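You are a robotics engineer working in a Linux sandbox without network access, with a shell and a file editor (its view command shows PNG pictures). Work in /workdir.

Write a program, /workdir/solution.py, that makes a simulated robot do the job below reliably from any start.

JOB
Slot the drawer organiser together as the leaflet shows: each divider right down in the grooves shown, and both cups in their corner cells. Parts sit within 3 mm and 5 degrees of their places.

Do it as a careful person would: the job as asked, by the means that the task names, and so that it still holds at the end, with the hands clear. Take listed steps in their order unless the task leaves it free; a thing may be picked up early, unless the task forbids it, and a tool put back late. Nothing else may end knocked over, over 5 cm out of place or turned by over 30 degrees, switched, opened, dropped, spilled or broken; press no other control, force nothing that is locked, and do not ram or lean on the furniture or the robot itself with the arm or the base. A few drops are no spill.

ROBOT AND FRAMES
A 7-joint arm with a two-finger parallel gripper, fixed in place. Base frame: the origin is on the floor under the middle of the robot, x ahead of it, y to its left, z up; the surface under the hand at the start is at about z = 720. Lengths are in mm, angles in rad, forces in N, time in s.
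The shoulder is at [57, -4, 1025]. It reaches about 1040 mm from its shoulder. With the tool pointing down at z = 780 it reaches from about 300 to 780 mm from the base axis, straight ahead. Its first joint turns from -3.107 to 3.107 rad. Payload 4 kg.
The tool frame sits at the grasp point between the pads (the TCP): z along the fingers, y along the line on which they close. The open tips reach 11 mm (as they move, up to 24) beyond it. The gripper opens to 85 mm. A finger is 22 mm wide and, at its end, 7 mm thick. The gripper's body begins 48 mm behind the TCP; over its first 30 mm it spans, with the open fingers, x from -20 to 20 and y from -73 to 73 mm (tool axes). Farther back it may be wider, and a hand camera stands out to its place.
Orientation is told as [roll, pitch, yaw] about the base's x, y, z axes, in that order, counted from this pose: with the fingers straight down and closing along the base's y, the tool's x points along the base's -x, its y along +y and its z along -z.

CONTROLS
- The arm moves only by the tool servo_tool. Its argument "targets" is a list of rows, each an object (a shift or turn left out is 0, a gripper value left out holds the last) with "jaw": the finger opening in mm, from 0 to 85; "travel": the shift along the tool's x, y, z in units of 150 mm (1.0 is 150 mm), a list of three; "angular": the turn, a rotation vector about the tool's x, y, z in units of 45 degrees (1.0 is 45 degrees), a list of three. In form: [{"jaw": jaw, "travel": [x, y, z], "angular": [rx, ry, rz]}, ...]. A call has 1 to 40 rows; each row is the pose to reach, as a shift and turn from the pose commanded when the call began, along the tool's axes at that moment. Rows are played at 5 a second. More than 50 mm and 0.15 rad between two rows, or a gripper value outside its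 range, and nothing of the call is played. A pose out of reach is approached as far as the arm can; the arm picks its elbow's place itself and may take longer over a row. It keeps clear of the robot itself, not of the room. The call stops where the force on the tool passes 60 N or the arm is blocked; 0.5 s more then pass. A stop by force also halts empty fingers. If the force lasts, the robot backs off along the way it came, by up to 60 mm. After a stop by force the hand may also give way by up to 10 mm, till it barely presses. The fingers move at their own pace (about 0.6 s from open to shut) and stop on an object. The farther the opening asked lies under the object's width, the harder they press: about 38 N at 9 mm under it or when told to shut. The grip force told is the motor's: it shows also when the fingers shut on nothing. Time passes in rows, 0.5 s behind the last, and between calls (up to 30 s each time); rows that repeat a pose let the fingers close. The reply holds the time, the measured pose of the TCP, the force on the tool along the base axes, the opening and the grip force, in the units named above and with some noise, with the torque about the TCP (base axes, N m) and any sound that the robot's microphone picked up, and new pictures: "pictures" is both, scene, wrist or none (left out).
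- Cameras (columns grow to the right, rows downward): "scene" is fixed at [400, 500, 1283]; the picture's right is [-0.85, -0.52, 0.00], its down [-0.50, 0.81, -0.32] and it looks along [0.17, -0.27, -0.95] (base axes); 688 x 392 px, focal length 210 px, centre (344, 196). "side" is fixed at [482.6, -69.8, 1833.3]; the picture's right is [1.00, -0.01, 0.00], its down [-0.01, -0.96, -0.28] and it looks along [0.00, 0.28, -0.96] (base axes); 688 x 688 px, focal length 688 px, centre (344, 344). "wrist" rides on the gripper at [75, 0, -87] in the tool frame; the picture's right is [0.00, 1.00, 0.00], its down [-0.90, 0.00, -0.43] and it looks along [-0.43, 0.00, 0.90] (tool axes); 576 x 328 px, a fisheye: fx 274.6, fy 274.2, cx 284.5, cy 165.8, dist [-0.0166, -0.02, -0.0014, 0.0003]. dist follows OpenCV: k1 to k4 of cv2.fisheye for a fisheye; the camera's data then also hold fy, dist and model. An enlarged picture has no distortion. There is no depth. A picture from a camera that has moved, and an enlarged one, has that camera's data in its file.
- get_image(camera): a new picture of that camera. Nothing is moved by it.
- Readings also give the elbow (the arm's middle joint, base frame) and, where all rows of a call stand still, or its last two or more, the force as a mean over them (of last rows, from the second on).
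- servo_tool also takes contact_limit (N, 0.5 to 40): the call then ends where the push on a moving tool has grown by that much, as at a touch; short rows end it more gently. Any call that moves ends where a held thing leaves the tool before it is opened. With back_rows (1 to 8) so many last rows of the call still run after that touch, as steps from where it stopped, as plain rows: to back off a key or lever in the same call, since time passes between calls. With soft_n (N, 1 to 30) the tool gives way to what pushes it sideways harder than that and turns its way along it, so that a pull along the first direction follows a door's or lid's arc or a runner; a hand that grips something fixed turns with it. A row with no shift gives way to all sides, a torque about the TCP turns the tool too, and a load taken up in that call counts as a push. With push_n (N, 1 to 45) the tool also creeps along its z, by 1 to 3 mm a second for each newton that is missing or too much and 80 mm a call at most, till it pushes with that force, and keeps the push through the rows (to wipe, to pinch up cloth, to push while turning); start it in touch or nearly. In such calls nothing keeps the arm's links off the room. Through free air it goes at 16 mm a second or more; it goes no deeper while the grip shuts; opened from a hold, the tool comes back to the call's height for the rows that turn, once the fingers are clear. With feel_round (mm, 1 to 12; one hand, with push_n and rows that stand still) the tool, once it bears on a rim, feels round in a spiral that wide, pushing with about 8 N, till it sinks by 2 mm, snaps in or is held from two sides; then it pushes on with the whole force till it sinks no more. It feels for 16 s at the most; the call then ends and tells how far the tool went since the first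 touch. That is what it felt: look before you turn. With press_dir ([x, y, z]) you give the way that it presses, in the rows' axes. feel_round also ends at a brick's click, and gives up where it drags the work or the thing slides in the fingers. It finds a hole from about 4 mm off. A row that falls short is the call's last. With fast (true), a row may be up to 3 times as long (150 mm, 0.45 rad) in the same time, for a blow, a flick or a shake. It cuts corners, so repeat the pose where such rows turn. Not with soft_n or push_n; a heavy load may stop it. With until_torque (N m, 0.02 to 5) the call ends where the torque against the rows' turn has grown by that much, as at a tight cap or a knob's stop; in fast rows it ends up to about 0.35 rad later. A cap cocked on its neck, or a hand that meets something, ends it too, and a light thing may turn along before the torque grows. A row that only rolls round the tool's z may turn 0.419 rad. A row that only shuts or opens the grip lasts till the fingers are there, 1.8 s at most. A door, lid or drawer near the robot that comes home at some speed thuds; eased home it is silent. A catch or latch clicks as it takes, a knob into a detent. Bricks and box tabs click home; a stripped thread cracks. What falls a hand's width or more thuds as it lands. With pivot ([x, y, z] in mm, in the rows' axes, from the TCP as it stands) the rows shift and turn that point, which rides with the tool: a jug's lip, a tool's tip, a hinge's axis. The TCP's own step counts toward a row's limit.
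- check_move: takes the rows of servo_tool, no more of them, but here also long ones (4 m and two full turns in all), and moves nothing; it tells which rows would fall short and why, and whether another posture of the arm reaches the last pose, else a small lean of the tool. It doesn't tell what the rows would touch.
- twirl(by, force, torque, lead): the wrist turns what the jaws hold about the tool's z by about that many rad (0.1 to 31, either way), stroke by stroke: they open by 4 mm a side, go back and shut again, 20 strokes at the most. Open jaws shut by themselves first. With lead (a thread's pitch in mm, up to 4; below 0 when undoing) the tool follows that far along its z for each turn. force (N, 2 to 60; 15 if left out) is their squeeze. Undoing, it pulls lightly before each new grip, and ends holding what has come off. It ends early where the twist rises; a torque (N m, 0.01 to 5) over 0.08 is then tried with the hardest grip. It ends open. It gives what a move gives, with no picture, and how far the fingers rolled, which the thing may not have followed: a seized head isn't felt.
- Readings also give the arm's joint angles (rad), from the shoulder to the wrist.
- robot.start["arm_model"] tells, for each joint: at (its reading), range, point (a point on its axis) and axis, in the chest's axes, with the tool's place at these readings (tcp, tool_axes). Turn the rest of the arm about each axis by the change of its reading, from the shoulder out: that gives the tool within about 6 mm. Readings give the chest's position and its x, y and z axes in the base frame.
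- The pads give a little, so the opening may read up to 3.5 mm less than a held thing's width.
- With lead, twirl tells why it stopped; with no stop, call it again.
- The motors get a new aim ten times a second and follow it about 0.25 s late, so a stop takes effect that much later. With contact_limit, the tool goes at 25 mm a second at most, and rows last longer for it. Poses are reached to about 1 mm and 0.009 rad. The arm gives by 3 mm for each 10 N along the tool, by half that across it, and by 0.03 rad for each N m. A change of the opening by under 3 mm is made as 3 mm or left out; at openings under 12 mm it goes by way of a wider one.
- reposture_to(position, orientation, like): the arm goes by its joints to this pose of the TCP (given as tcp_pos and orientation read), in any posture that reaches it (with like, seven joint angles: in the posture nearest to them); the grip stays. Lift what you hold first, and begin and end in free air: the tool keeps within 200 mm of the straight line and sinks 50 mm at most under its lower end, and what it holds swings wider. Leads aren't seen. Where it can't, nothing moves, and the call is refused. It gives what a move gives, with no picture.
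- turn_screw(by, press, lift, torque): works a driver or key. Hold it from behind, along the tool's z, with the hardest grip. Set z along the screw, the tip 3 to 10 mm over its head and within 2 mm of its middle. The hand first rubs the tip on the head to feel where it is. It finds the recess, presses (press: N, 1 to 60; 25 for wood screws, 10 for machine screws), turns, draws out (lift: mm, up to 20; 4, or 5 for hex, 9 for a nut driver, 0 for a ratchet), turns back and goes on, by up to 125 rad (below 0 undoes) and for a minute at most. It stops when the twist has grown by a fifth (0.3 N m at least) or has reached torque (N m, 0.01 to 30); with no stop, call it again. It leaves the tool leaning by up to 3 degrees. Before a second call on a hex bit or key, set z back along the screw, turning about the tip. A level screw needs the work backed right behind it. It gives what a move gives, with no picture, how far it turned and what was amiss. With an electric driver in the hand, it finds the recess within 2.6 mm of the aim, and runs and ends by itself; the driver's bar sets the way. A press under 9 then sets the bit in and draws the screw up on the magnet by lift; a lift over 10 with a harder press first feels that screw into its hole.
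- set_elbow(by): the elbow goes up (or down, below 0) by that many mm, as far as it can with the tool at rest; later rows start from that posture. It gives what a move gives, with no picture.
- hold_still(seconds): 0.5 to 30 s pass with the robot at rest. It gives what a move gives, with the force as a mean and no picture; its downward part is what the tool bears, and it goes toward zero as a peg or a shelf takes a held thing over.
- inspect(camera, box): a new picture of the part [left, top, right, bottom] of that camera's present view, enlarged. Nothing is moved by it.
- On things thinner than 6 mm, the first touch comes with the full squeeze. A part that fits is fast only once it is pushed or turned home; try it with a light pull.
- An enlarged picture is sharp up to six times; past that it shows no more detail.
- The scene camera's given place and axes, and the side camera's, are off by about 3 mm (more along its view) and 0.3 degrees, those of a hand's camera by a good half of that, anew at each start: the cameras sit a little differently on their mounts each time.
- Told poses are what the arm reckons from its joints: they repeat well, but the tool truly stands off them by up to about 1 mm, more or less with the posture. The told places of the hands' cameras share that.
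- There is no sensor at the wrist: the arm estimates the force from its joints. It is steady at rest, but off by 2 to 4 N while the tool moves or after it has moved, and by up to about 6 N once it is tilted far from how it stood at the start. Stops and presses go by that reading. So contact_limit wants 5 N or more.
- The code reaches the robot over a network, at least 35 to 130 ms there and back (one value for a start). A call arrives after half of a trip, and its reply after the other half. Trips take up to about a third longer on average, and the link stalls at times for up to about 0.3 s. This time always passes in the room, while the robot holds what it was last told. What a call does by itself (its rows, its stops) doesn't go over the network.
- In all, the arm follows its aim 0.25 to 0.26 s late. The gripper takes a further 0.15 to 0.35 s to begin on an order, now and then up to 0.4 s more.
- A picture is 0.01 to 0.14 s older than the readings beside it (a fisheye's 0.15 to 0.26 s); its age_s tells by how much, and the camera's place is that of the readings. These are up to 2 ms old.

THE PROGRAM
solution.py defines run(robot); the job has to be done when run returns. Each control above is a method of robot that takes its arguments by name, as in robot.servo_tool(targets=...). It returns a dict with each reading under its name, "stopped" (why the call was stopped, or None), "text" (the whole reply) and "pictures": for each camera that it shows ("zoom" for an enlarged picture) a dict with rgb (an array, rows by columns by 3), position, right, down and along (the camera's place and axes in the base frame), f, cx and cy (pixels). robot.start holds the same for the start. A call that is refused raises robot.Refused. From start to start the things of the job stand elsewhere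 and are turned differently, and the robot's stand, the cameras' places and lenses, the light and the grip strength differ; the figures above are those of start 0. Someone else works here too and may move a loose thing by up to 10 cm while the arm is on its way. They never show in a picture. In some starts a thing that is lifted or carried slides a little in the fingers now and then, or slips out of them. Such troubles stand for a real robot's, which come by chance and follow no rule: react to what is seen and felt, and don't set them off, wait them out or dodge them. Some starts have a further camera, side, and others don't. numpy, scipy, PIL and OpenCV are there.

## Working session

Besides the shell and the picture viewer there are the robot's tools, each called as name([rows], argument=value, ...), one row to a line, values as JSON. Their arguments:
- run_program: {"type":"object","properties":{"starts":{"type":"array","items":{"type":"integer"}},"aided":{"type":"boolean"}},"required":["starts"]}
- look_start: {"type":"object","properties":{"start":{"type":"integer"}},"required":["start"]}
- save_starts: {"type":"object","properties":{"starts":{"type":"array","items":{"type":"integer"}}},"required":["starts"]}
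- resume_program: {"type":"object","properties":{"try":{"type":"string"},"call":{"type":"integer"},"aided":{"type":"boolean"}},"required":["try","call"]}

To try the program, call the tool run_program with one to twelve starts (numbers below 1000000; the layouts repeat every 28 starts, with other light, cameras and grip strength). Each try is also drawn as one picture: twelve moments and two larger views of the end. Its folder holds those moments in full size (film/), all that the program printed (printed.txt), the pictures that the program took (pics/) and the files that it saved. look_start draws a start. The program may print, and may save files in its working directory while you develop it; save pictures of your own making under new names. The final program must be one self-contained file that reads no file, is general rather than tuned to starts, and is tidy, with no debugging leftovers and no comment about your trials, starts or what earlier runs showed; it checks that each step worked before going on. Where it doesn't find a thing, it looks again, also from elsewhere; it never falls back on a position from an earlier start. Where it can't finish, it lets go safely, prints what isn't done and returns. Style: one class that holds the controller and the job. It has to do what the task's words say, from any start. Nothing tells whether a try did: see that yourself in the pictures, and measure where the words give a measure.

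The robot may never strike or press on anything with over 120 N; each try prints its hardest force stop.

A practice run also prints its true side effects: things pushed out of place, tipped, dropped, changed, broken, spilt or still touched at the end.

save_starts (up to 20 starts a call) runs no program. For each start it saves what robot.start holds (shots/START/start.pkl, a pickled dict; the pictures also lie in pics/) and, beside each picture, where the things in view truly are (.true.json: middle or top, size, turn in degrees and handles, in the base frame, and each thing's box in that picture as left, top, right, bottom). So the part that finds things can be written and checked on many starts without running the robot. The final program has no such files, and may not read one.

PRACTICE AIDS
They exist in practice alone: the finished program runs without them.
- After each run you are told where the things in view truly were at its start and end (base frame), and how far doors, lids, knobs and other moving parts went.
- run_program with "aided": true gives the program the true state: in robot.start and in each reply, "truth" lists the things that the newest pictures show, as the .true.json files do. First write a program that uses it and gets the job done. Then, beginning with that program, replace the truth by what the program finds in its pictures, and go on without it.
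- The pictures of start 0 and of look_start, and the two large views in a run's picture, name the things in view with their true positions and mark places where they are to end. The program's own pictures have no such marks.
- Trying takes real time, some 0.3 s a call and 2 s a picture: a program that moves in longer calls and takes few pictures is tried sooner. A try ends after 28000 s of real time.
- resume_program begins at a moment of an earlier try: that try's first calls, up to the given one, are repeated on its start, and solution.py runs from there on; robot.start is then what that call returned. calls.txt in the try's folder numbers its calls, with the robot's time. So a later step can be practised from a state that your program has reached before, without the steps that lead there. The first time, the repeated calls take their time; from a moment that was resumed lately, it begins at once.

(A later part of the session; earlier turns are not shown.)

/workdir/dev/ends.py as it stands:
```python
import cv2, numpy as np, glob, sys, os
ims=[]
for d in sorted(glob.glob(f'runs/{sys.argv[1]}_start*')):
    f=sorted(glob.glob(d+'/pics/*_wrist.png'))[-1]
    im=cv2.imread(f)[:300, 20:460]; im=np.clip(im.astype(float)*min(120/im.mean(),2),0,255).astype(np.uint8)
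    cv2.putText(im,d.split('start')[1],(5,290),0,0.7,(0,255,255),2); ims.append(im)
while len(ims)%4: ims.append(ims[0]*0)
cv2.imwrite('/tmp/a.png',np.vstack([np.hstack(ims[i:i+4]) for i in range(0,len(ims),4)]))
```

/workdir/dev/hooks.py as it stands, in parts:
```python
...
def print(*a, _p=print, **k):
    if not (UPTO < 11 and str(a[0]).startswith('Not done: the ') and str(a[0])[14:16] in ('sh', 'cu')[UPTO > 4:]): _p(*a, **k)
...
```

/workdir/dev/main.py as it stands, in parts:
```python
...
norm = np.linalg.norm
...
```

run_program(starts=[1012,1013,1014,1015,1016,1017,1018,1019,1020,1021,1022,1023], aided=false)

```text
start 1012: the program ran to its end; ended at 560 s after 285 calls; force stops 0; side effects: none; picture: runs/035_start1012/film.png
truly, at the start (base frame, mm): long divider middle [439.0, 241.0, 752.0], turned -45.0 degrees; cross divider middle [373.0, 497.0, 752.0], turned -45.0 degrees; square cup middle [349.0, 632.0, 759.0], turned 180.0 degrees; long divider middle [629.0, 430.0, 752.0], turned -45.0 degrees; cross divider middle [695.0, 175.0, 752.0], turned -45.0 degrees; square cup middle [860.0, 126.0, 759.0], turned -123.0 degrees; short divider middle [378.0, 576.0, 752.0], turned -45.0 degrees; short divider middle [297.0, 495.0, 752.0], turned -45.0 degrees; short divider middle [774.0, 180.0, 752.0], turned -45.0 degrees; short divider middle [693.0, 99.0, 752.0], turned -45.0 degrees; short divider middle [732.0, 60.0, 752.0], turned -45.0 degrees; bamboo drawer tray middle [534.0, 336.0, 754.0], turned -45.0 degrees; organiser kit board middle [534.0, 336.0, 732.0], turned -45.0 degrees
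truly, at the end (base frame, mm): long divider middle [511.0, 313.0, 757.0], turned -45.0 degrees; cross divider middle [614.0, 258.0, 757.0], turned -45.0 degrees; square cup middle [683.0, 283.0, 764.0], turned -135.0 degrees; long divider middle [558.0, 360.0, 757.0], turned -45.0 degrees; cross divider middle [570.0, 302.0, 757.0], turned -45.0 degrees; square cup middle [590.0, 190.0, 764.0], turned -135.0 degrees; short divider middle [500.0, 464.0, 757.0], turned -45.0 degrees; short divider middle [539.0, 426.0, 757.0], turned -45.0 degrees; short divider middle [578.0, 387.0, 757.0], turned -45.0 degrees; short divider middle [493.0, 379.0, 757.0], turned -45.0 degrees; short divider middle [407.0, 371.0, 757.0], turned -45.0 degrees; bamboo drawer tray middle [535.0, 336.0, 754.0], turned -45.0 degrees; organiser kit board middle [534.0, 336.0, 732.0], turned -45.0 degrees; organiser leaflet middle [719.0, 594.0, 853.0], turned -59.0 degrees
truly, parts that move: vice handle turns from 0 (shut) to 4900 (open) degrees: 0 at the start, 0 to 0 on the way, 0 at the end; vice jaw slides from -2 (shut) to 55 (open) mm: -2 at the start, -2 to -2 on the way, -2 at the end

start 1013: the program ran to its end; ended at 471 s after 249 calls; force stops 0; side effects: none; picture: runs/035_start1013/film.png
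truly, at the start (base frame, mm): long divider middle [404.0, 276.0, 752.0], turned -45.0 degrees; cross divider middle [337.0, 532.0, 752.0], turned -45.0 degrees; square cup middle [313.0, 672.0, 759.0], turned -51.0 degrees; long divider middle [593.0, 466.0, 752.0], turned -45.0 degrees; cross divider middle [660.0, 210.0, 752.0], turned -45.0 degrees; square cup middle [818.0, 152.0, 759.0], turned -72.0 degrees; short divider middle [343.0, 612.0, 752.0], turned -45.0 degrees; short divider middle [262.0, 530.0, 752.0], turned -45.0 degrees; short divider middle [739.0, 216.0, 752.0], turned -45.0 degrees; short divider middle [658.0, 134.0, 752.0], turned -45.0 degrees; short divider middle [697.0, 95.0, 752.0], turned -45.0 degrees; bamboo drawer tray middle [499.0, 371.0, 754.0], turned -45.0 degrees; organiser kit board middle [499.0, 371.0, 732.0], turned -45.0 degrees
truly, at the end (base frame, mm): long divider middle [476.0, 349.0, 757.0], turned -45.0 degrees; cross divider middle [579.0, 293.0, 757.0], turned -45.0 degrees; square cup middle [555.0, 224.0, 764.0], turned -45.0 degrees; long divider middle [523.0, 395.0, 757.0], turned -45.0 degrees; cross divider middle [536.0, 336.0, 757.0], turned -45.0 degrees; square cup middle [649.0, 318.0, 764.0], turned -45.0 degrees; short divider middle [465.0, 500.0, 757.0], turned -45.0 degrees; short divider middle [504.0, 461.0, 757.0], turned -45.0 degrees; short divider middle [543.0, 422.0, 757.0], turned -45.0 degrees; short divider middle [458.0, 414.0, 757.0], turned -45.0 degrees; short divider middle [372.0, 407.0, 757.0], turned -45.0 degrees; bamboo drawer tray middle [500.0, 371.0, 754.0], turned -45.0 degrees; organiser kit board middle [499.0, 371.0, 732.0], turned -45.0 degrees; organiser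 leaflet middle [658.0, 596.0, 853.0], turned -43.0 degrees
truly, parts that move: vice handle turns from 0 (shut) to 4900 (open) degrees: 0 at the start, 0 to 0 on the way, 0 at the end

start 1014: the program ran to its end; ended at 530 s after 266 calls; force stops 0; side effects: none; picture: runs/035_start1014/film.png
truly, at the start (base frame, mm): long divider middle [474.0, 135.0, 752.0], turned -45.0 degrees; cross divider middle [408.0, 391.0, 752.0], turned -45.0 degrees; square cup middle [355.0, 554.0, 759.0], turned 26.0 degrees; long divider middle [664.0, 324.0, 752.0], turned -45.0 degrees; cross divider middle [730.0, 68.0, 752.0], turned -45.0 degrees; square cup middle [933.0, -4.0, 752.0], turned 126.0 degrees; short divider middle [414.0, 470.0, 752.0], turned -45.0 degrees; short divider middle [332.0, 389.0, 752.0], turned -45.0 degrees; short divider middle [810.0, 74.0, 752.0], turned -45.0 degrees; short divider middle [728.0, -7.0, 752.0], turned -45.0 degrees; short divider middle [767.0, -46.0, 752.0], turned -45.0 degrees; bamboo drawer tray middle [569.0, 230.0, 754.0], turned -45.0 degrees; organiser kit board middle [569.0, 230.0, 732.0], turned -45.0 degrees
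truly, at the end (base frame, mm): long divider middle [547.0, 207.0, 757.0], turned -45.0 degrees; cross divider middle [650.0, 151.0, 757.0], turned -45.0 degrees; square cup middle [719.0, 176.0, 764.0], turned 135.0 degrees; long divider middle [594.0, 254.0, 757.0], turned -45.0 degrees; cross divider middle [606.0, 195.0, 757.0], turned -45.0 degrees; square cup middle [626.0, 83.0, 764.0], turned 45.0 degrees; short divider middle [536.0, 358.0, 757.0], turned -45.0 degrees; short divider middle [575.0, 319.0, 757.0], turned -45.0 degrees; short divider middle [614.0, 280.0, 757.0], turned -45.0 degrees; short divider middle [528.0, 273.0, 757.0], turned -45.0 degrees; short divider middle [443.0, 265.0, 757.0], turned -45.0 degrees; bamboo drawer tray middle [570.0, 230.0, 754.0], turned -45.0 degrees; organiser kit board middle [570.0, 230.0, 732.0], turned -45.0 degrees; organiser leaflet middle [764.0, 474.0, 853.0], turned -36.0 degrees
truly, parts that move: vice handle turns from 0 (shut) to 4900 (open) degrees: 0 at the start, 0 to 0 on the way, 0 at the end; vice jaw slides from -2 (shut) to 55 (open) mm: -2 at the start, -2 to -2 on the way, -2 at the end

start 1015: the program ran to its end; ended at 532 s after 267 calls; force stops 0; side effects: none; picture: runs/035_start1015/film.png
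truly, at the start (base frame, mm): long divider middle [404.0, 276.0, 752.0], turned -45.0 degrees; cross divider middle [337.0, 532.0, 752.0], turned -45.0 degrees; square cup middle [265.0, 683.0, 759.0], turned 98.0 degrees; long divider middle [593.0, 466.0, 752.0], turned -45.0 degrees; cross divider middle [660.0, 210.0, 752.0], turned -45.0 degrees; square cup middle [879.0, 161.0, 753.0], turned 151.0 degrees; short divider middle [343.0, 612.0, 752.0], turned -45.0 degrees; short divider middle [262.0, 530.0, 752.0], turned -45.0 degrees; short divider middle [739.0, 216.0, 752.0], turned -45.0 degrees; short divider middle [658.0, 134.0, 752.0], turned -45.0 degrees; short divider middle [697.0, 95.0, 752.0], turned -45.0 degrees
truly, at the end (base frame, mm): long divider middle [476.0, 348.0, 757.0], turned -45.0 degrees; cross divider middle [579.0, 293.0, 757.0], turned -45.0 degrees; square cup middle [649.0, 317.0, 764.0], turned -45.0 degrees; long divider middle [524.0, 395.0, 757.0], turned -45.0 degrees; cross divider middle [535.0, 336.0, 757.0], turned -45.0 degrees; square cup middle [555.0, 225.0, 764.0], turned -45.0 degrees; short divider middle [465.0, 500.0, 757.0], turned -45.0 degrees; short divider middle [504.0, 461.0, 757.0], turned -45.0 degrees; short divider middle [543.0, 422.0, 757.0], turned -45.0 degrees; short divider middle [458.0, 414.0, 757.0], turned -45.0 degrees; short divider middle [372.0, 407.0, 757.0], turned -45.0 degrees; bamboo drawer tray middle [500.0, 371.0, 754.0], turned -45.0 degrees; organiser kit board middle [499.0, 371.0, 732.0], turned -45.0 degrees; organiser leaflet middle [705.0, 574.0, 853.0], turned -36.0 degrees
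truly, parts that move: vice handle turns from 0 (shut) to 4900 (open) degrees: 0 at the start, 0 to 0 on the way, 0 at the end; vice jaw slides from -2 (shut) to 55 (open) mm: -2 at the start, -2 to -2 on the way, -2 at the end

start 1016: the program ran to its end; ended at 516 s after 265 calls; force stops 0; side effects: none; picture: runs/035_start1016/film.png
truly, at the start (base frame, mm): long divider middle [404.0, 206.0, 752.0], turned -45.0 degrees; cross divider middle [337.0, 462.0, 752.0], turned -45.0 degrees; square cup middle [327.0, 626.0, 759.0], turned -36.0 degrees; long divider middle [593.0, 395.0, 752.0], turned -45.0 degrees; cross divider middle [660.0, 139.0, 752.0], turned -45.0 degrees; square cup middle [840.0, 92.0, 759.0], turned -141.0 degrees; short divider middle [343.0, 541.0, 752.0], turned -45.0 degrees; short divider middle [262.0, 460.0, 752.0], turned -45.0 degrees; short divider middle [739.0, 145.0, 752.0], turned -45.0 degrees; short divider middle [658.0, 63.0, 752.0], turned -45.0 degrees; short divider middle [697.0, 25.0, 752.0], turned -45.0 degrees
truly, at the end (base frame, mm): long divider middle [476.0, 278.0, 757.0], turned -45.0 degrees; cross divider middle [579.0, 222.0, 757.0], turned -45.0 degrees; square cup middle [648.0, 247.0, 764.0], turned -135.0 degrees; long divider middle [523.0, 324.0, 757.0], turned -45.0 degrees; cross divider middle [536.0, 266.0, 757.0], turned -45.0 degrees; square cup middle [555.0, 155.0, 764.0], turned -135.0 degrees; short divider middle [465.0, 429.0, 757.0], turned -45.0 degrees; short divider middle [504.0, 390.0, 757.0], turned -45.0 degrees; short divider middle [543.0, 351.0, 757.0], turned -45.0 degrees; short divider middle [457.0, 344.0, 757.0], turned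 -45.0 degrees; short divider middle [372.0, 336.0, 757.0], turned -45.0 degrees; bamboo drawer tray middle [500.0, 301.0, 754.0], turned -45.0 degrees; organiser kit board middle [499.0, 301.0, 732.0], turned -45.0 degrees; organiser leaflet middle [773.0, 508.0, 853.0], turned -41.0 degrees
truly, parts that move: vice handle turns from 0 (shut) to 4900 (open) degrees: 0 at the start, 0 to 0 on the way, 0 at the end; vice jaw slides from -2 (shut) to 55 (open) mm: -2 at the start, -2 to -2 on the way, -2 at the end

start 1017: the program ran to its end; ended at 516 s after 265 calls; force stops 0; side effects: none; picture: runs/035_start1017/film.png
truly, at the start (base frame, mm): long divider middle [368.0, 170.0, 752.0], turned -45.0 degrees; cross divider middle [302.0, 426.0, 752.0], turned -45.0 degrees; square cup middle [224.0, 608.0, 754.0], turned -6.0 degrees; long divider middle [587.0, 379.0, 740.0], turned 138.0 degrees; cross divider middle [624.0, 104.0, 752.0], turned -45.0 degrees; square cup middle [779.0, 66.0, 759.0], turned 168.0 degrees; short divider middle [308.0, 506.0, 752.0], turned -45.0 degrees; short divider middle [226.0, 424.0, 752.0], turned -45.0 degrees; short divider middle [704.0, 110.0, 752.0], turned -45.0 degrees; short divider middle [622.0, 28.0, 752.0], turned -45.0 degrees; short divider middle [661.0, -11.0, 752.0], turned -45.0 degrees
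truly, at the end (base frame, mm): long divider middle [440.0, 243.0, 757.0], turned -45.0 degrees; cross divider middle [543.0, 188.0, 757.0], turned -45.0 degrees; square cup middle [519.0, 120.0, 764.0], turned -45.0 degrees; long divider middle [487.0, 290.0, 757.0], turned -45.0 degrees; cross divider middle [499.0, 232.0, 757.0], turned -45.0 degrees; square cup middle [613.0, 212.0, 764.0], turned -135.0 degrees; short divider middle [429.0, 394.0, 757.0], turned -45.0 degrees; short divider middle [468.0, 356.0, 757.0], turned -45.0 degrees; short divider middle [507.0, 317.0, 757.0], turned -45.0 degrees; short divider middle [421.0, 309.0, 757.0], turned -45.0 degrees; short divider middle [336.0, 301.0, 757.0], turned -45.0 degrees; bamboo drawer tray middle [463.0, 266.0, 754.0], turned -45.0 degrees; organiser kit board middle [463.0, 265.0, 732.0], turned -45.0 degrees; organiser leaflet middle [755.0, 460.0, 853.0], turned -49.0 degrees
truly, parts that move: vice handle turns from 0 (shut) to 4900 (open) degrees: 0 at the start, 0 to 0 on the way, 0 at the end; vice jaw slides from -2 (shut) to 55 (open) mm: -2 at the start, -2 to -2 on the way, -2 at the end

start 1018: the program ran to its end; ended at 518 s after 280 calls; force stops 0; side effects: none; picture: runs/035_start1018/film.png
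truly, at the start (base frame, mm): long divider middle [368.0, 241.0, 752.0], turned -45.0 degrees; cross divider middle [302.0, 497.0, 752.0], turned -45.0 degrees; square cup middle [245.0, 711.0, 747.0], turned -131.0 degrees; long divider middle [558.0, 431.0, 752.0], turned -45.0 degrees; cross divider middle [624.0, 175.0, 752.0], turned -45.0 degrees; square cup middle [750.0, 134.0, 759.0], turned -45.0 degrees; short divider middle [308.0, 576.0, 752.0], turned -45.0 degrees; short divider middle [226.0, 495.0, 752.0], turned -45.0 degrees; short divider middle [704.0, 180.0, 752.0], turned -45.0 degrees; short divider middle [622.0, 99.0, 752.0], turned -45.0 degrees; short divider middle [661.0, 60.0, 752.0], turned -45.0 degrees; bamboo drawer tray middle [463.0, 336.0, 754.0], turned -45.0 degrees; organiser kit board middle [463.0, 336.0, 732.0], turned -45.0 degrees
truly, at the end (base frame, mm): long divider middle [441.0, 314.0, 757.0], turned -45.0 degrees; cross divider middle [543.0, 258.0, 757.0], turned -45.0 degrees; square cup middle [519.0, 189.0, 764.0], turned -135.0 degrees; long divider middle [487.0, 360.0, 757.0], turned -45.0 degrees; cross divider middle [499.0, 302.0, 757.0], turned -45.0 degrees; square cup middle [613.0, 282.0, 764.0], turned -45.0 degrees; short divider middle [429.0, 465.0, 757.0], turned -45.0 degrees; short divider middle [468.0, 426.0, 757.0], turned -45.0 degrees; short divider middle [507.0, 387.0, 757.0], turned -45.0 degrees; short divider middle [422.0, 379.0, 757.0], turned -44.0 degrees; short divider middle [336.0, 372.0, 757.0], turned -45.0 degrees; bamboo drawer tray middle [464.0, 336.0, 754.0], turned -45.0 degrees; organiser kit board middle [463.0, 336.0, 732.0], turned -45.0 degrees; organiser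 leaflet middle [690.0, 567.0, 853.0], turned -38.0 degrees
truly, parts that move: vice handle turns from 0 (shut) to 4900 (open) degrees: 0 at the start, 0 to 0 on the way, 0 at the end; vice jaw slides from -2 (shut) to 55 (open) mm: -2 at the start, -2 to -2 on the way, -2 at the end

start 1019: the program ran to its end; ended at 518 s after 266 calls; force stops 0; side effects: none; picture: runs/035_start1019/film.png
truly, at the start (base frame, mm): long divider middle [475.0, 206.0, 752.0], turned -45.0 degrees; cross divider middle [408.0, 462.0, 752.0], turned -45.0 degrees; square cup middle [399.0, 639.0, 759.0], turned -40.0 degrees; long divider middle [664.0, 395.0, 752.0], turned -45.0 degrees; cross divider middle [730.0, 139.0, 752.0], turned -45.0 degrees; square cup middle [940.0, 80.0, 753.0], turned 141.0 degrees; short divider middle [414.0, 541.0, 752.0], turned -45.0 degrees; short divider middle [332.0, 460.0, 752.0], turned -45.0 degrees; short divider middle [810.0, 145.0, 752.0], turned -45.0 degrees; short divider middle [728.0, 63.0, 752.0], turned -45.0 degrees; short divider middle [767.0, 25.0, 752.0], turned -45.0 degrees; bamboo drawer tray middle [569.0, 300.0, 754.0], turned -45.0 degrees; organiser kit board middle [569.0, 300.0, 732.0], turned -45.0 degrees
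truly, at the end (base frame, mm): long divider middle [547.0, 278.0, 757.0], turned -45.0 degrees; cross divider middle [650.0, 222.0, 757.0], turned -45.0 degrees; square cup middle [720.0, 248.0, 764.0], turned -45.0 degrees; long divider middle [594.0, 324.0, 757.0], turned -45.0 degrees; cross divider middle [606.0, 265.0, 757.0], turned -45.0 degrees; square cup middle [626.0, 154.0, 764.0], turned -45.0 degrees; short divider middle [536.0, 429.0, 757.0], turned -45.0 degrees; short divider middle [575.0, 390.0, 757.0], turned -45.0 degrees; short divider middle [528.0, 344.0, 757.0], turned -45.0 degrees; short divider middle [614.0, 351.0, 757.0], turned -45.0 degrees; short divider middle [443.0, 336.0, 757.0], turned -45.0 degrees; bamboo drawer tray middle [570.0, 301.0, 754.0], turned -45.0 degrees; organiser kit board middle [570.0, 301.0, 732.0], turned -45.0 degrees; organiser leaflet middle [741.0, 559.0, 853.0], turned -42.0 degrees
truly, parts that move: vice handle turns from 0 (shut) to 4900 (open) degrees: 0 at the start, 0 to 0 on the way, 0 at the end; vice jaw slides from -2 (shut) to 55 (open) mm: -2 at the start, -2 to -2 on the way, -2 at the end

start 1020: the program ran to its end; ended at 546 s after 295 calls; force stops 0; side effects: none; picture: runs/035_start1020/film.png
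truly, at the start (base frame, mm): long divider middle [439.0, 100.0, 752.0], turned -45.0 degrees; cross divider middle [373.0, 356.0, 752.0], turned -45.0 degrees; square cup middle [300.0, 543.0, 754.0], turned 128.0 degrees; long divider middle [629.0, 289.0, 752.0], turned -45.0 degrees; cross divider middle [695.0, 33.0, 752.0], turned -45.0 degrees; square cup middle [872.0, 23.0, 759.0], turned 20.0 degrees; short divider middle [378.0, 435.0, 752.0], turned -45.0 degrees; short divider middle [297.0, 353.0, 752.0], turned -45.0 degrees; short divider middle [774.0, 39.0, 752.0], turned -45.0 degrees; short divider middle [693.0, -43.0, 752.0], turned -45.0 degrees; short divider middle [732.0, -81.0, 752.0], turned -45.0 degrees; bamboo drawer tray middle [534.0, 194.0, 754.0], turned -45.0 degrees; organiser kit board middle [534.0, 194.0, 732.0], turned -45.0 degrees
truly, at the end (base frame, mm): long divider middle [512.0, 172.0, 757.0], turned -45.0 degrees; cross divider middle [615.0, 116.0, 757.0], turned -45.0 degrees; square cup middle [684.0, 141.0, 764.0], turned 45.0 degrees; long divider middle [559.0, 218.0, 757.0], turned -45.0 degrees; cross divider middle [571.0, 159.0, 757.0], turned -45.0 degrees; square cup middle [591.0, 47.0, 764.0], turned 45.0 degrees; short divider middle [501.0, 323.0, 757.0], turned -45.0 degrees; short divider middle [539.0, 284.0, 757.0], turned -45.0 degrees; short divider middle [578.0, 245.0, 757.0], turned -45.0 degrees; short divider middle [493.0, 238.0, 757.0], turned -45.0 degrees; short divider middle [407.0, 230.0, 757.0], turned -45.0 degrees; bamboo drawer tray middle [535.0, 194.0, 754.0], turned -45.0 degrees; organiser kit board middle [534.0, 194.0, 732.0], turned -45.0 degrees; organiser leaflet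 middle [778.0, 384.0, 853.0], turned -44.0 degrees
truly, parts that move: vice handle turns from 0 (shut) to 4900 (open) degrees: 0 at the start, 0 to 0 on the way, 0 at the end; vice jaw slides from -2 (shut) to 55 (open) mm: -2 at the start, -2 to -2 on the way, -2 at the end

start 1021: the program ran to its end; ended at 518 s after 283 calls; force stops 0; side effects: none; picture: runs/035_start1021/film.png
truly, at the start (base frame, mm): long divider middle [333.0, 206.0, 752.0], turned -45.0 degrees; cross divider middle [267.0, 462.0, 752.0], turned -45.0 degrees; square cup middle [259.0, 638.0, 759.0], turned 92.0 degrees; long divider middle [523.0, 395.0, 752.0], turned -45.0 degrees; cross divider middle [589.0, 139.0, 752.0], turned -45.0 degrees; square cup middle [734.0, 83.0, 759.0], turned -131.0 degrees; short divider middle [272.0, 541.0, 752.0], turned -45.0 degrees; short divider middle [191.0, 460.0, 752.0], turned -45.0 degrees; short divider middle [668.0, 145.0, 752.0], turned -45.0 degrees; short divider middle [587.0, 64.0, 752.0], turned -45.0 degrees; short divider middle [626.0, 25.0, 752.0], turned -45.0 degrees; bamboo drawer tray middle [428.0, 300.0, 754.0], turned -45.0 degrees; organiser kit board middle [428.0, 300.0, 732.0], turned -45.0 degrees
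truly, at the end (base frame, mm): long divider middle [406.0, 278.0, 757.0], turned -45.0 degrees; cross divider middle [508.0, 222.0, 757.0], turned -45.0 degrees; square cup middle [485.0, 155.0, 764.0], turned 45.0 degrees; long divider middle [452.0, 325.0, 757.0], turned -45.0 degrees; cross divider middle [465.0, 266.0, 757.0], turned -45.0 degrees; square cup middle [578.0, 247.0, 764.0], turned -135.0 degrees; short divider middle [395.0, 429.0, 757.0], turned -45.0 degrees; short divider middle [433.0, 390.0, 757.0], turned -45.0 degrees; short divider middle [472.0, 351.0, 757.0], turned -45.0 degrees; short divider middle [387.0, 344.0, 757.0], turned -44.0 degrees; short divider middle [302.0, 336.0, 757.0], turned -45.0 degrees; bamboo drawer tray middle [429.0, 301.0, 754.0], turned -45.0 degrees; organiser kit board middle [428.0, 301.0, 732.0], turned -45.0 degrees; organiser leaflet middle [674.0, 540.0, 853.0], turned -52.0 degrees
truly, parts that move: vice handle turns from 0 (shut) to 4900 (open) degrees: 0 at the start, 0 to 0 on the way, 0 at the end

start 1022: the program ran to its end; ended at 550 s after 293 calls; force stops 0; side effects: none; picture: runs/035_start1022/film.png
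truly, at the start (base frame, mm): long divider middle [439.0, 241.0, 752.0], turned -45.0 degrees; cross divider middle [373.0, 497.0, 752.0], turned -45.0 degrees; square cup middle [289.0, 683.0, 753.0], turned -62.0 degrees; long divider middle [629.0, 430.0, 752.0], turned -45.0 degrees; cross divider middle [695.0, 175.0, 752.0], turned -45.0 degrees; square cup middle [890.0, 145.0, 759.0], turned 25.0 degrees; short divider middle [378.0, 576.0, 752.0], turned -45.0 degrees; short divider middle [297.0, 495.0, 752.0], turned -45.0 degrees; short divider middle [774.0, 180.0, 752.0], turned -45.0 degrees; short divider middle [693.0, 99.0, 752.0], turned -45.0 degrees; short divider middle [732.0, 60.0, 752.0], turned -45.0 degrees; bamboo drawer tray middle [534.0, 336.0, 754.0], turned -45.0 degrees; organiser kit board middle [534.0, 336.0, 732.0], turned -45.0 degrees
truly, at the end (base frame, mm): long divider middle [511.0, 313.0, 757.0], turned -45.0 degrees; cross divider middle [615.0, 257.0, 757.0], turned -45.0 degrees; square cup middle [590.0, 190.0, 764.0], turned -135.0 degrees; long divider middle [558.0, 360.0, 757.0], turned -45.0 degrees; cross divider middle [571.0, 301.0, 757.0], turned -45.0 degrees; square cup middle [683.0, 283.0, 764.0], turned 135.0 degrees; short divider middle [500.0, 465.0, 757.0], turned -45.0 degrees; short divider middle [539.0, 425.0, 757.0], turned -45.0 degrees; short divider middle [578.0, 387.0, 757.0], turned -45.0 degrees; short divider middle [493.0, 379.0, 757.0], turned -45.0 degrees; short divider middle [407.0, 372.0, 757.0], turned -45.0 degrees; bamboo drawer tray middle [535.0, 336.0, 754.0], turned -45.0 degrees; organiser kit board middle [534.0, 336.0, 732.0], turned -45.0 degrees; organiser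 leaflet middle [773.0, 520.0, 853.0], turned -49.0 degrees
truly, parts that move: vice handle turns from 0 (shut) to 4900 (open) degrees: 0 at the start, 0 to 0 on the way, 0 at the end; vice jaw slides from -2 (shut) to 55 (open) mm: -2 at the start, -2 to -2 on the way, -2 at the end

start 1023: the program ran to its end; ended at 553 s after 281 calls; force stops 0; side effects: none; picture: runs/035_start1023/film.png
truly, at the start (base frame, mm): long divider middle [475.0, 206.0, 752.0], turned -45.0 degrees; cross divider middle [408.0, 462.0, 752.0], turned -45.0 degrees; square cup middle [353.0, 607.0, 759.0], turned -132.0 degrees; long divider middle [664.0, 395.0, 752.0], turned -45.0 degrees; cross divider middle [730.0, 139.0, 752.0], turned -45.0 degrees; square cup middle [934.0, 78.0, 754.0], turned 173.0 degrees; short divider middle [414.0, 541.0, 752.0], turned -45.0 degrees; short divider middle [332.0, 460.0, 752.0], turned -45.0 degrees; short divider middle [810.0, 145.0, 752.0], turned -45.0 degrees; short divider middle [728.0, 63.0, 752.0], turned -45.0 degrees; short divider middle [767.0, 25.0, 752.0], turned -45.0 degrees; bamboo drawer tray middle [569.0, 300.0, 754.0], turned -45.0 degrees; organiser kit board middle [569.0, 300.0, 732.0], turned -45.0 degrees
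truly, at the end (base frame, mm): long divider middle [547.0, 278.0, 757.0], turned -45.0 degrees; cross divider middle [650.0, 222.0, 757.0], turned -45.0 degrees; square cup middle [718.0, 247.0, 764.0], turned -45.0 degrees; long divider middle [594.0, 324.0, 757.0], turned -45.0 degrees; cross divider middle [607.0, 265.0, 757.0], turned -45.0 degrees; square cup middle [626.0, 154.0, 764.0], turned -45.0 degrees; short divider middle [536.0, 429.0, 757.0], turned -45.0 degrees; short divider middle [575.0, 390.0, 757.0], turned -45.0 degrees; short divider middle [529.0, 344.0, 757.0], turned -45.0 degrees; short divider middle [614.0, 351.0, 757.0], turned -45.0 degrees; short divider middle [443.0, 336.0, 757.0], turned -45.0 degrees; bamboo drawer tray middle [570.0, 301.0, 754.0], turned -45.0 degrees; organiser kit board middle [570.0, 301.0, 732.0], turned -45.0 degrees; organiser leaflet middle [837.0, 482.0, 853.0], turned -60.0 degrees
truly, parts that move: vice handle turns from 0 (shut) to 4900 (open) degrees: 0 at the start, 0 to 0 on the way, 0 at the end
```

```bash
cd /workdir; python dev/ends.py 035; python - <<'E'
import numpy as np, glob
D={1012:"535 336|511 313 614 258 683 283 558 360 570 302 590 190 500 464 539 426 578 387 493 379 407 371",
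1013:"500 371|476 349 579 293 555 224 523 395 536 336 649 318 465 500 504 461 543 422 458 414 372 407",
1014:"570 230|547 207 650 151 719 176 594 254 606 195 626 83 536 358 575 319 614 280 528 273 443 265",
1015:"500 371|476 348 579 293 649 317 524 395 535 336 555 225 465 500 504 461 543 422 458 414 372 407",
1016:"500 301|476 278 579 222 648 247 523 324 536 266 555 155 465 429 504 390 543 351 457 344 372 336",
1017:"463 266|440 243 543 188 519 120 487 290 499 232 613 212 429 394 468 356 507 317 421 309 336 301",
1018:"464 336|441 314 543 258 519 189 487 360 499 302 613 282 429 465 468 426 507 387 422 379 336 372",
1019:"570 301|547 278 650 222 720 248 594 324 606 265 626 154 536 429 575 390 528 344 614 351 443 336",
1020:"535 194|512 172 615 116 684 141 559 218 571 159 591 47 501 323 539 284 578 245 493 238 407 230",
1021:"429 301|406 278 508 222 485 155 452 325 465 266 578 247 395 429 433 390 472 351 387 344 302 336",
1022:"535 336|511 313 615 257 590 190 558 360 571 301 683 283 500 465 539 425 578 387 493 379 407 372",
1023:"570 301|547 278 650 222 718 247 594 324 607 265 626 154 536 429 575 390 529 344 614 351 443 336"}
S=np.array([(0,-33),(0,33),(50.2,0),(112.1,0),(-115,66.2),(-60,66.2),(-5,66.2),(-60,0),(-115,-66.2),(143.1,66),(143.1,-66)])
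for s,t in D.items():
    c,p=[np.array(x.split(),float) for x in t.split('|')]; p=p.reshape(-1,2)-c
    uv=np.c_[p[:,0]-p[:,1],p[:,0]+p[:,1]]/2**.5; d=np.linalg.norm(uv[:,None]-S,axis=2)
    calls=[l.split() for l in open(f'runs/035_start{s}/calls.txt') if l[0].isdigit()]
    t=np.array([float(c[1]) for c in calls]); pat=''.join({'servo_tool':'.','get_image':'g','inspect':'z'}.get(c[3],'R') for c in calls)
    print(s,'worst %.1f'%d.min(1).max(),'seats',len(set(d.argmin(1))),'zooms',pat.count('z'),'views',pat.count('g'),'search',pat.count('g.g.g'),'printed',repr(open(f'runs/035_start{s}/printed.txt').read()[:40]))
E
```

```text
1012 worst 1.9 seats 11 zooms 21 views 60 search 3 printed ''
1013 worst 1.9 seats 11 zooms 18 views 54 search 3 printed ''
1014 worst 1.7 seats 11 zooms 18 views 56 search 3 printed ''
1015 worst 1.9 seats 11 zooms 18 views 56 search 3 printed ''
1016 worst 1.9 seats 11 zooms 18 views 56 search 3 printed ''
1017 worst 2.4 seats 11 zooms 20 views 57 search 3 printed ''
1018 worst 1.6 seats 11 zooms 22 views 60 search 3 printed ''
1019 worst 2.6 seats 11 zooms 18 views 56 search 3 printed ''
1020 worst 1.9 seats 11 zooms 22 views 62 search 3 printed ''
1021 worst 2.4 seats 11 zooms 22 views 61 search 4 printed ''
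1022 worst 1.9 seats 11 zooms 20 views 61 search 3 printed ''
1023 worst 1.7 seats 11 zooms 20 views 59 search 3 printed ''
```

View /tmp/a.png

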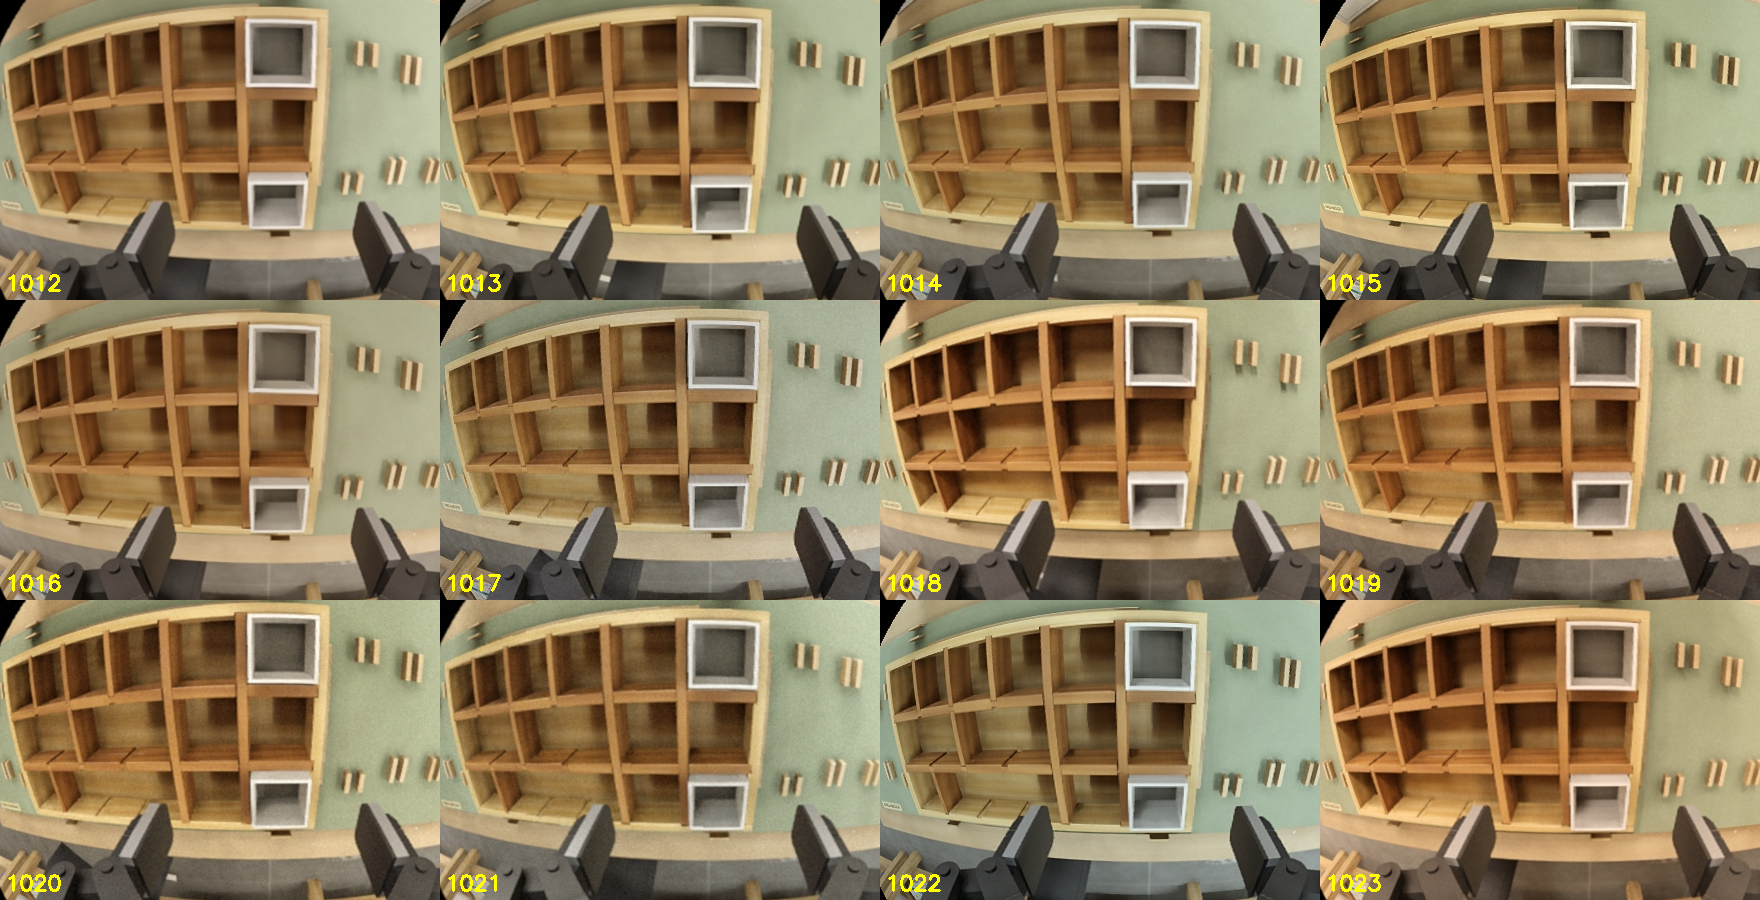

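```bash
cd /workdir; cat > dev/pat.py <<'E'
import glob, sys, numpy as np
for d in sorted(glob.glob(f'runs/{sys.argv[1]}_start*')):
    calls=[l.split() for l in open(d+'/calls.txt') if l[0].isdigit()]
    t=np.array([float(c[1]) for c in calls]); pat=''.join({'servo_tool':'.','get_image':'g','inspect':'z'}.get(c[3],'R') for c in calls)
    import re
    s=re.sub(r'\.+',lambda m:str(len(m[0])) if len(m[0])<10 else '+',pat.replace('gz','Z'))
    print(d[-4:],s[12:],'| long waits at',[int(calls[i+1][0]) for i in np.flatnonzero(np.diff(t)>14)])
E
python dev/pat.py 035
```

```text
1012 g1g6Z1Z7g1g6Z1Z7g1g6Z1Z7g1g6Z1Z7g1g6Z1Z5g5Z3Z1Z7g1g6Z1Z7g1g6Z1Z7g1g6Z1Z7g1g7Z1Z7g1g7g1g6g1g7g6g6g1g6g1g1g1g1 | long waits at [16]
1013 g1g6Z1Z7g1g6Z1Z7g1g6Z1Z7g1g6Z1Z7g1g6Z1Z7g1g6Z1Z7g1g6Z1Z7g1g6Z1Z7g1g7Z1Z7g1g6g1g6g1g7g1g6g1g1g1g1 | long waits at [16]
1014 g1g6Z1Z7g1g6Z1Z7g1g6Z1Z7g1g6Z1Z7g1g6Z1Z7g1g6Z1Z7g1g6Z1Z7g1g6Z1Z7g1g7Z1Z7g1g7g1g6g1g7g7g7g1g6g1g1g1g1 | long waits at [16]
1015 g1g6Z1Z7g1g6Z1Z7g1g6Z1Z7g1g6Z1Z7g1g6Z1Z7g1g6Z1Z7g1g6Z1Z7g1g6Z1Z7g1g7Z1Z7g1g7g1g7g1g8g7g6g1g6g1g1g1g1 | long waits at [16]
1016 g1g6Z1Z7g1g6Z1Z7g1g6Z1Z7g1g6Z1Z7g1g6Z1Z7g1g6Z1Z7g1g6Z1Z7g1g6Z1Z7g1g7Z1Z7g1g7g2g6g1g7g6g6g1g6g1g1g1g1 | long waits at [16]
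1017 g1g6Z1Z7g1g7Z1Z7g1g6Z1Z7g1g6Z1Z7g1g6Z1Z7g1g6Z1Z7g1g6Z1Z7g1g6Z1Z7g1g7Z2g5Z3Z1Z7g1g6g1g6g1g7g1g6g1g1g1g1 | long waits at [16]
1018 g1g6Z2g5Z3Z1Z7g1g6Z1Z7g1g6Z1Z7g1g6Z1Z7g1g6Z1Z7g1g6Z1Z7g1g6Z1Z7g1g6Z1Z7g1g7Z2g5Z3Z1Z7g1g6g1g7g1g7g1g6g1g1g1g1 | long waits at [16]
1019 g1g6Z1Z7g1g6Z1Z7g1g6Z1Z7g1g6Z1Z7g1g6Z1Z7g1g6Z1Z7g1g6Z1Z7g1g6Z1Z7g1g7Z1Z7g1g7g1g6g1g7g7g6g1g7g1g1g1g1 | long waits at [16]
1020 g1g1g6Z1Z7g1g6Z2g5Z3Z1Z7g1g6Z1Z7g1g6Z1Z7g1g6Z1Z7g1g6Z1Z7g1g6Z1Z7g1g6Z1Z7g1g7Z2g5Z3Z1Z7g1g7g2g6g1g7g5g6g1g6g1g1g1g1 | long waits at [17]
1021 g1g6Z1Z7g1g6Z1Z7g1g6Z1Z7g1g6Z1Z7g1g6Z2g5Z3Z1Z7g1g6Z1Z7g1g6Z1Z7g1g6Z2g5Z3Z1Z7g1g1g7Z1Z7g1g6g1g7g1g7g1g7g1g1g1g1 | long waits at [16]
1022 g1g6Z1Z7g1g6Z1Z7g1g6Z1Z7g1g6Z1Z7g1g6Z1Z7g1g6Z1Z7g1g6Z1Z7g1g6Z2g5Z3Z1Z7g1g7Z1Z7g1g7g6g6g1g6g1g7g6g6g1g6g1g1g1g1 | long waits at [16]
1023 g1g6Z1Z7g1g6Z2g5Z3Z1Z7g1g6Z1Z7g1g6Z1Z7g1g6Z1Z7g1g6Z1Z7g1g6Z1Z7g1g6Z1Z7g1g7Z1Z7g1g7g1g6g1g7g7g6g1g7g1g1g1g1 | long waits at [16]
```

```bash
cd /workdir; cmp solution.py dev/main_v12.py && echo same
```

```text
same
```

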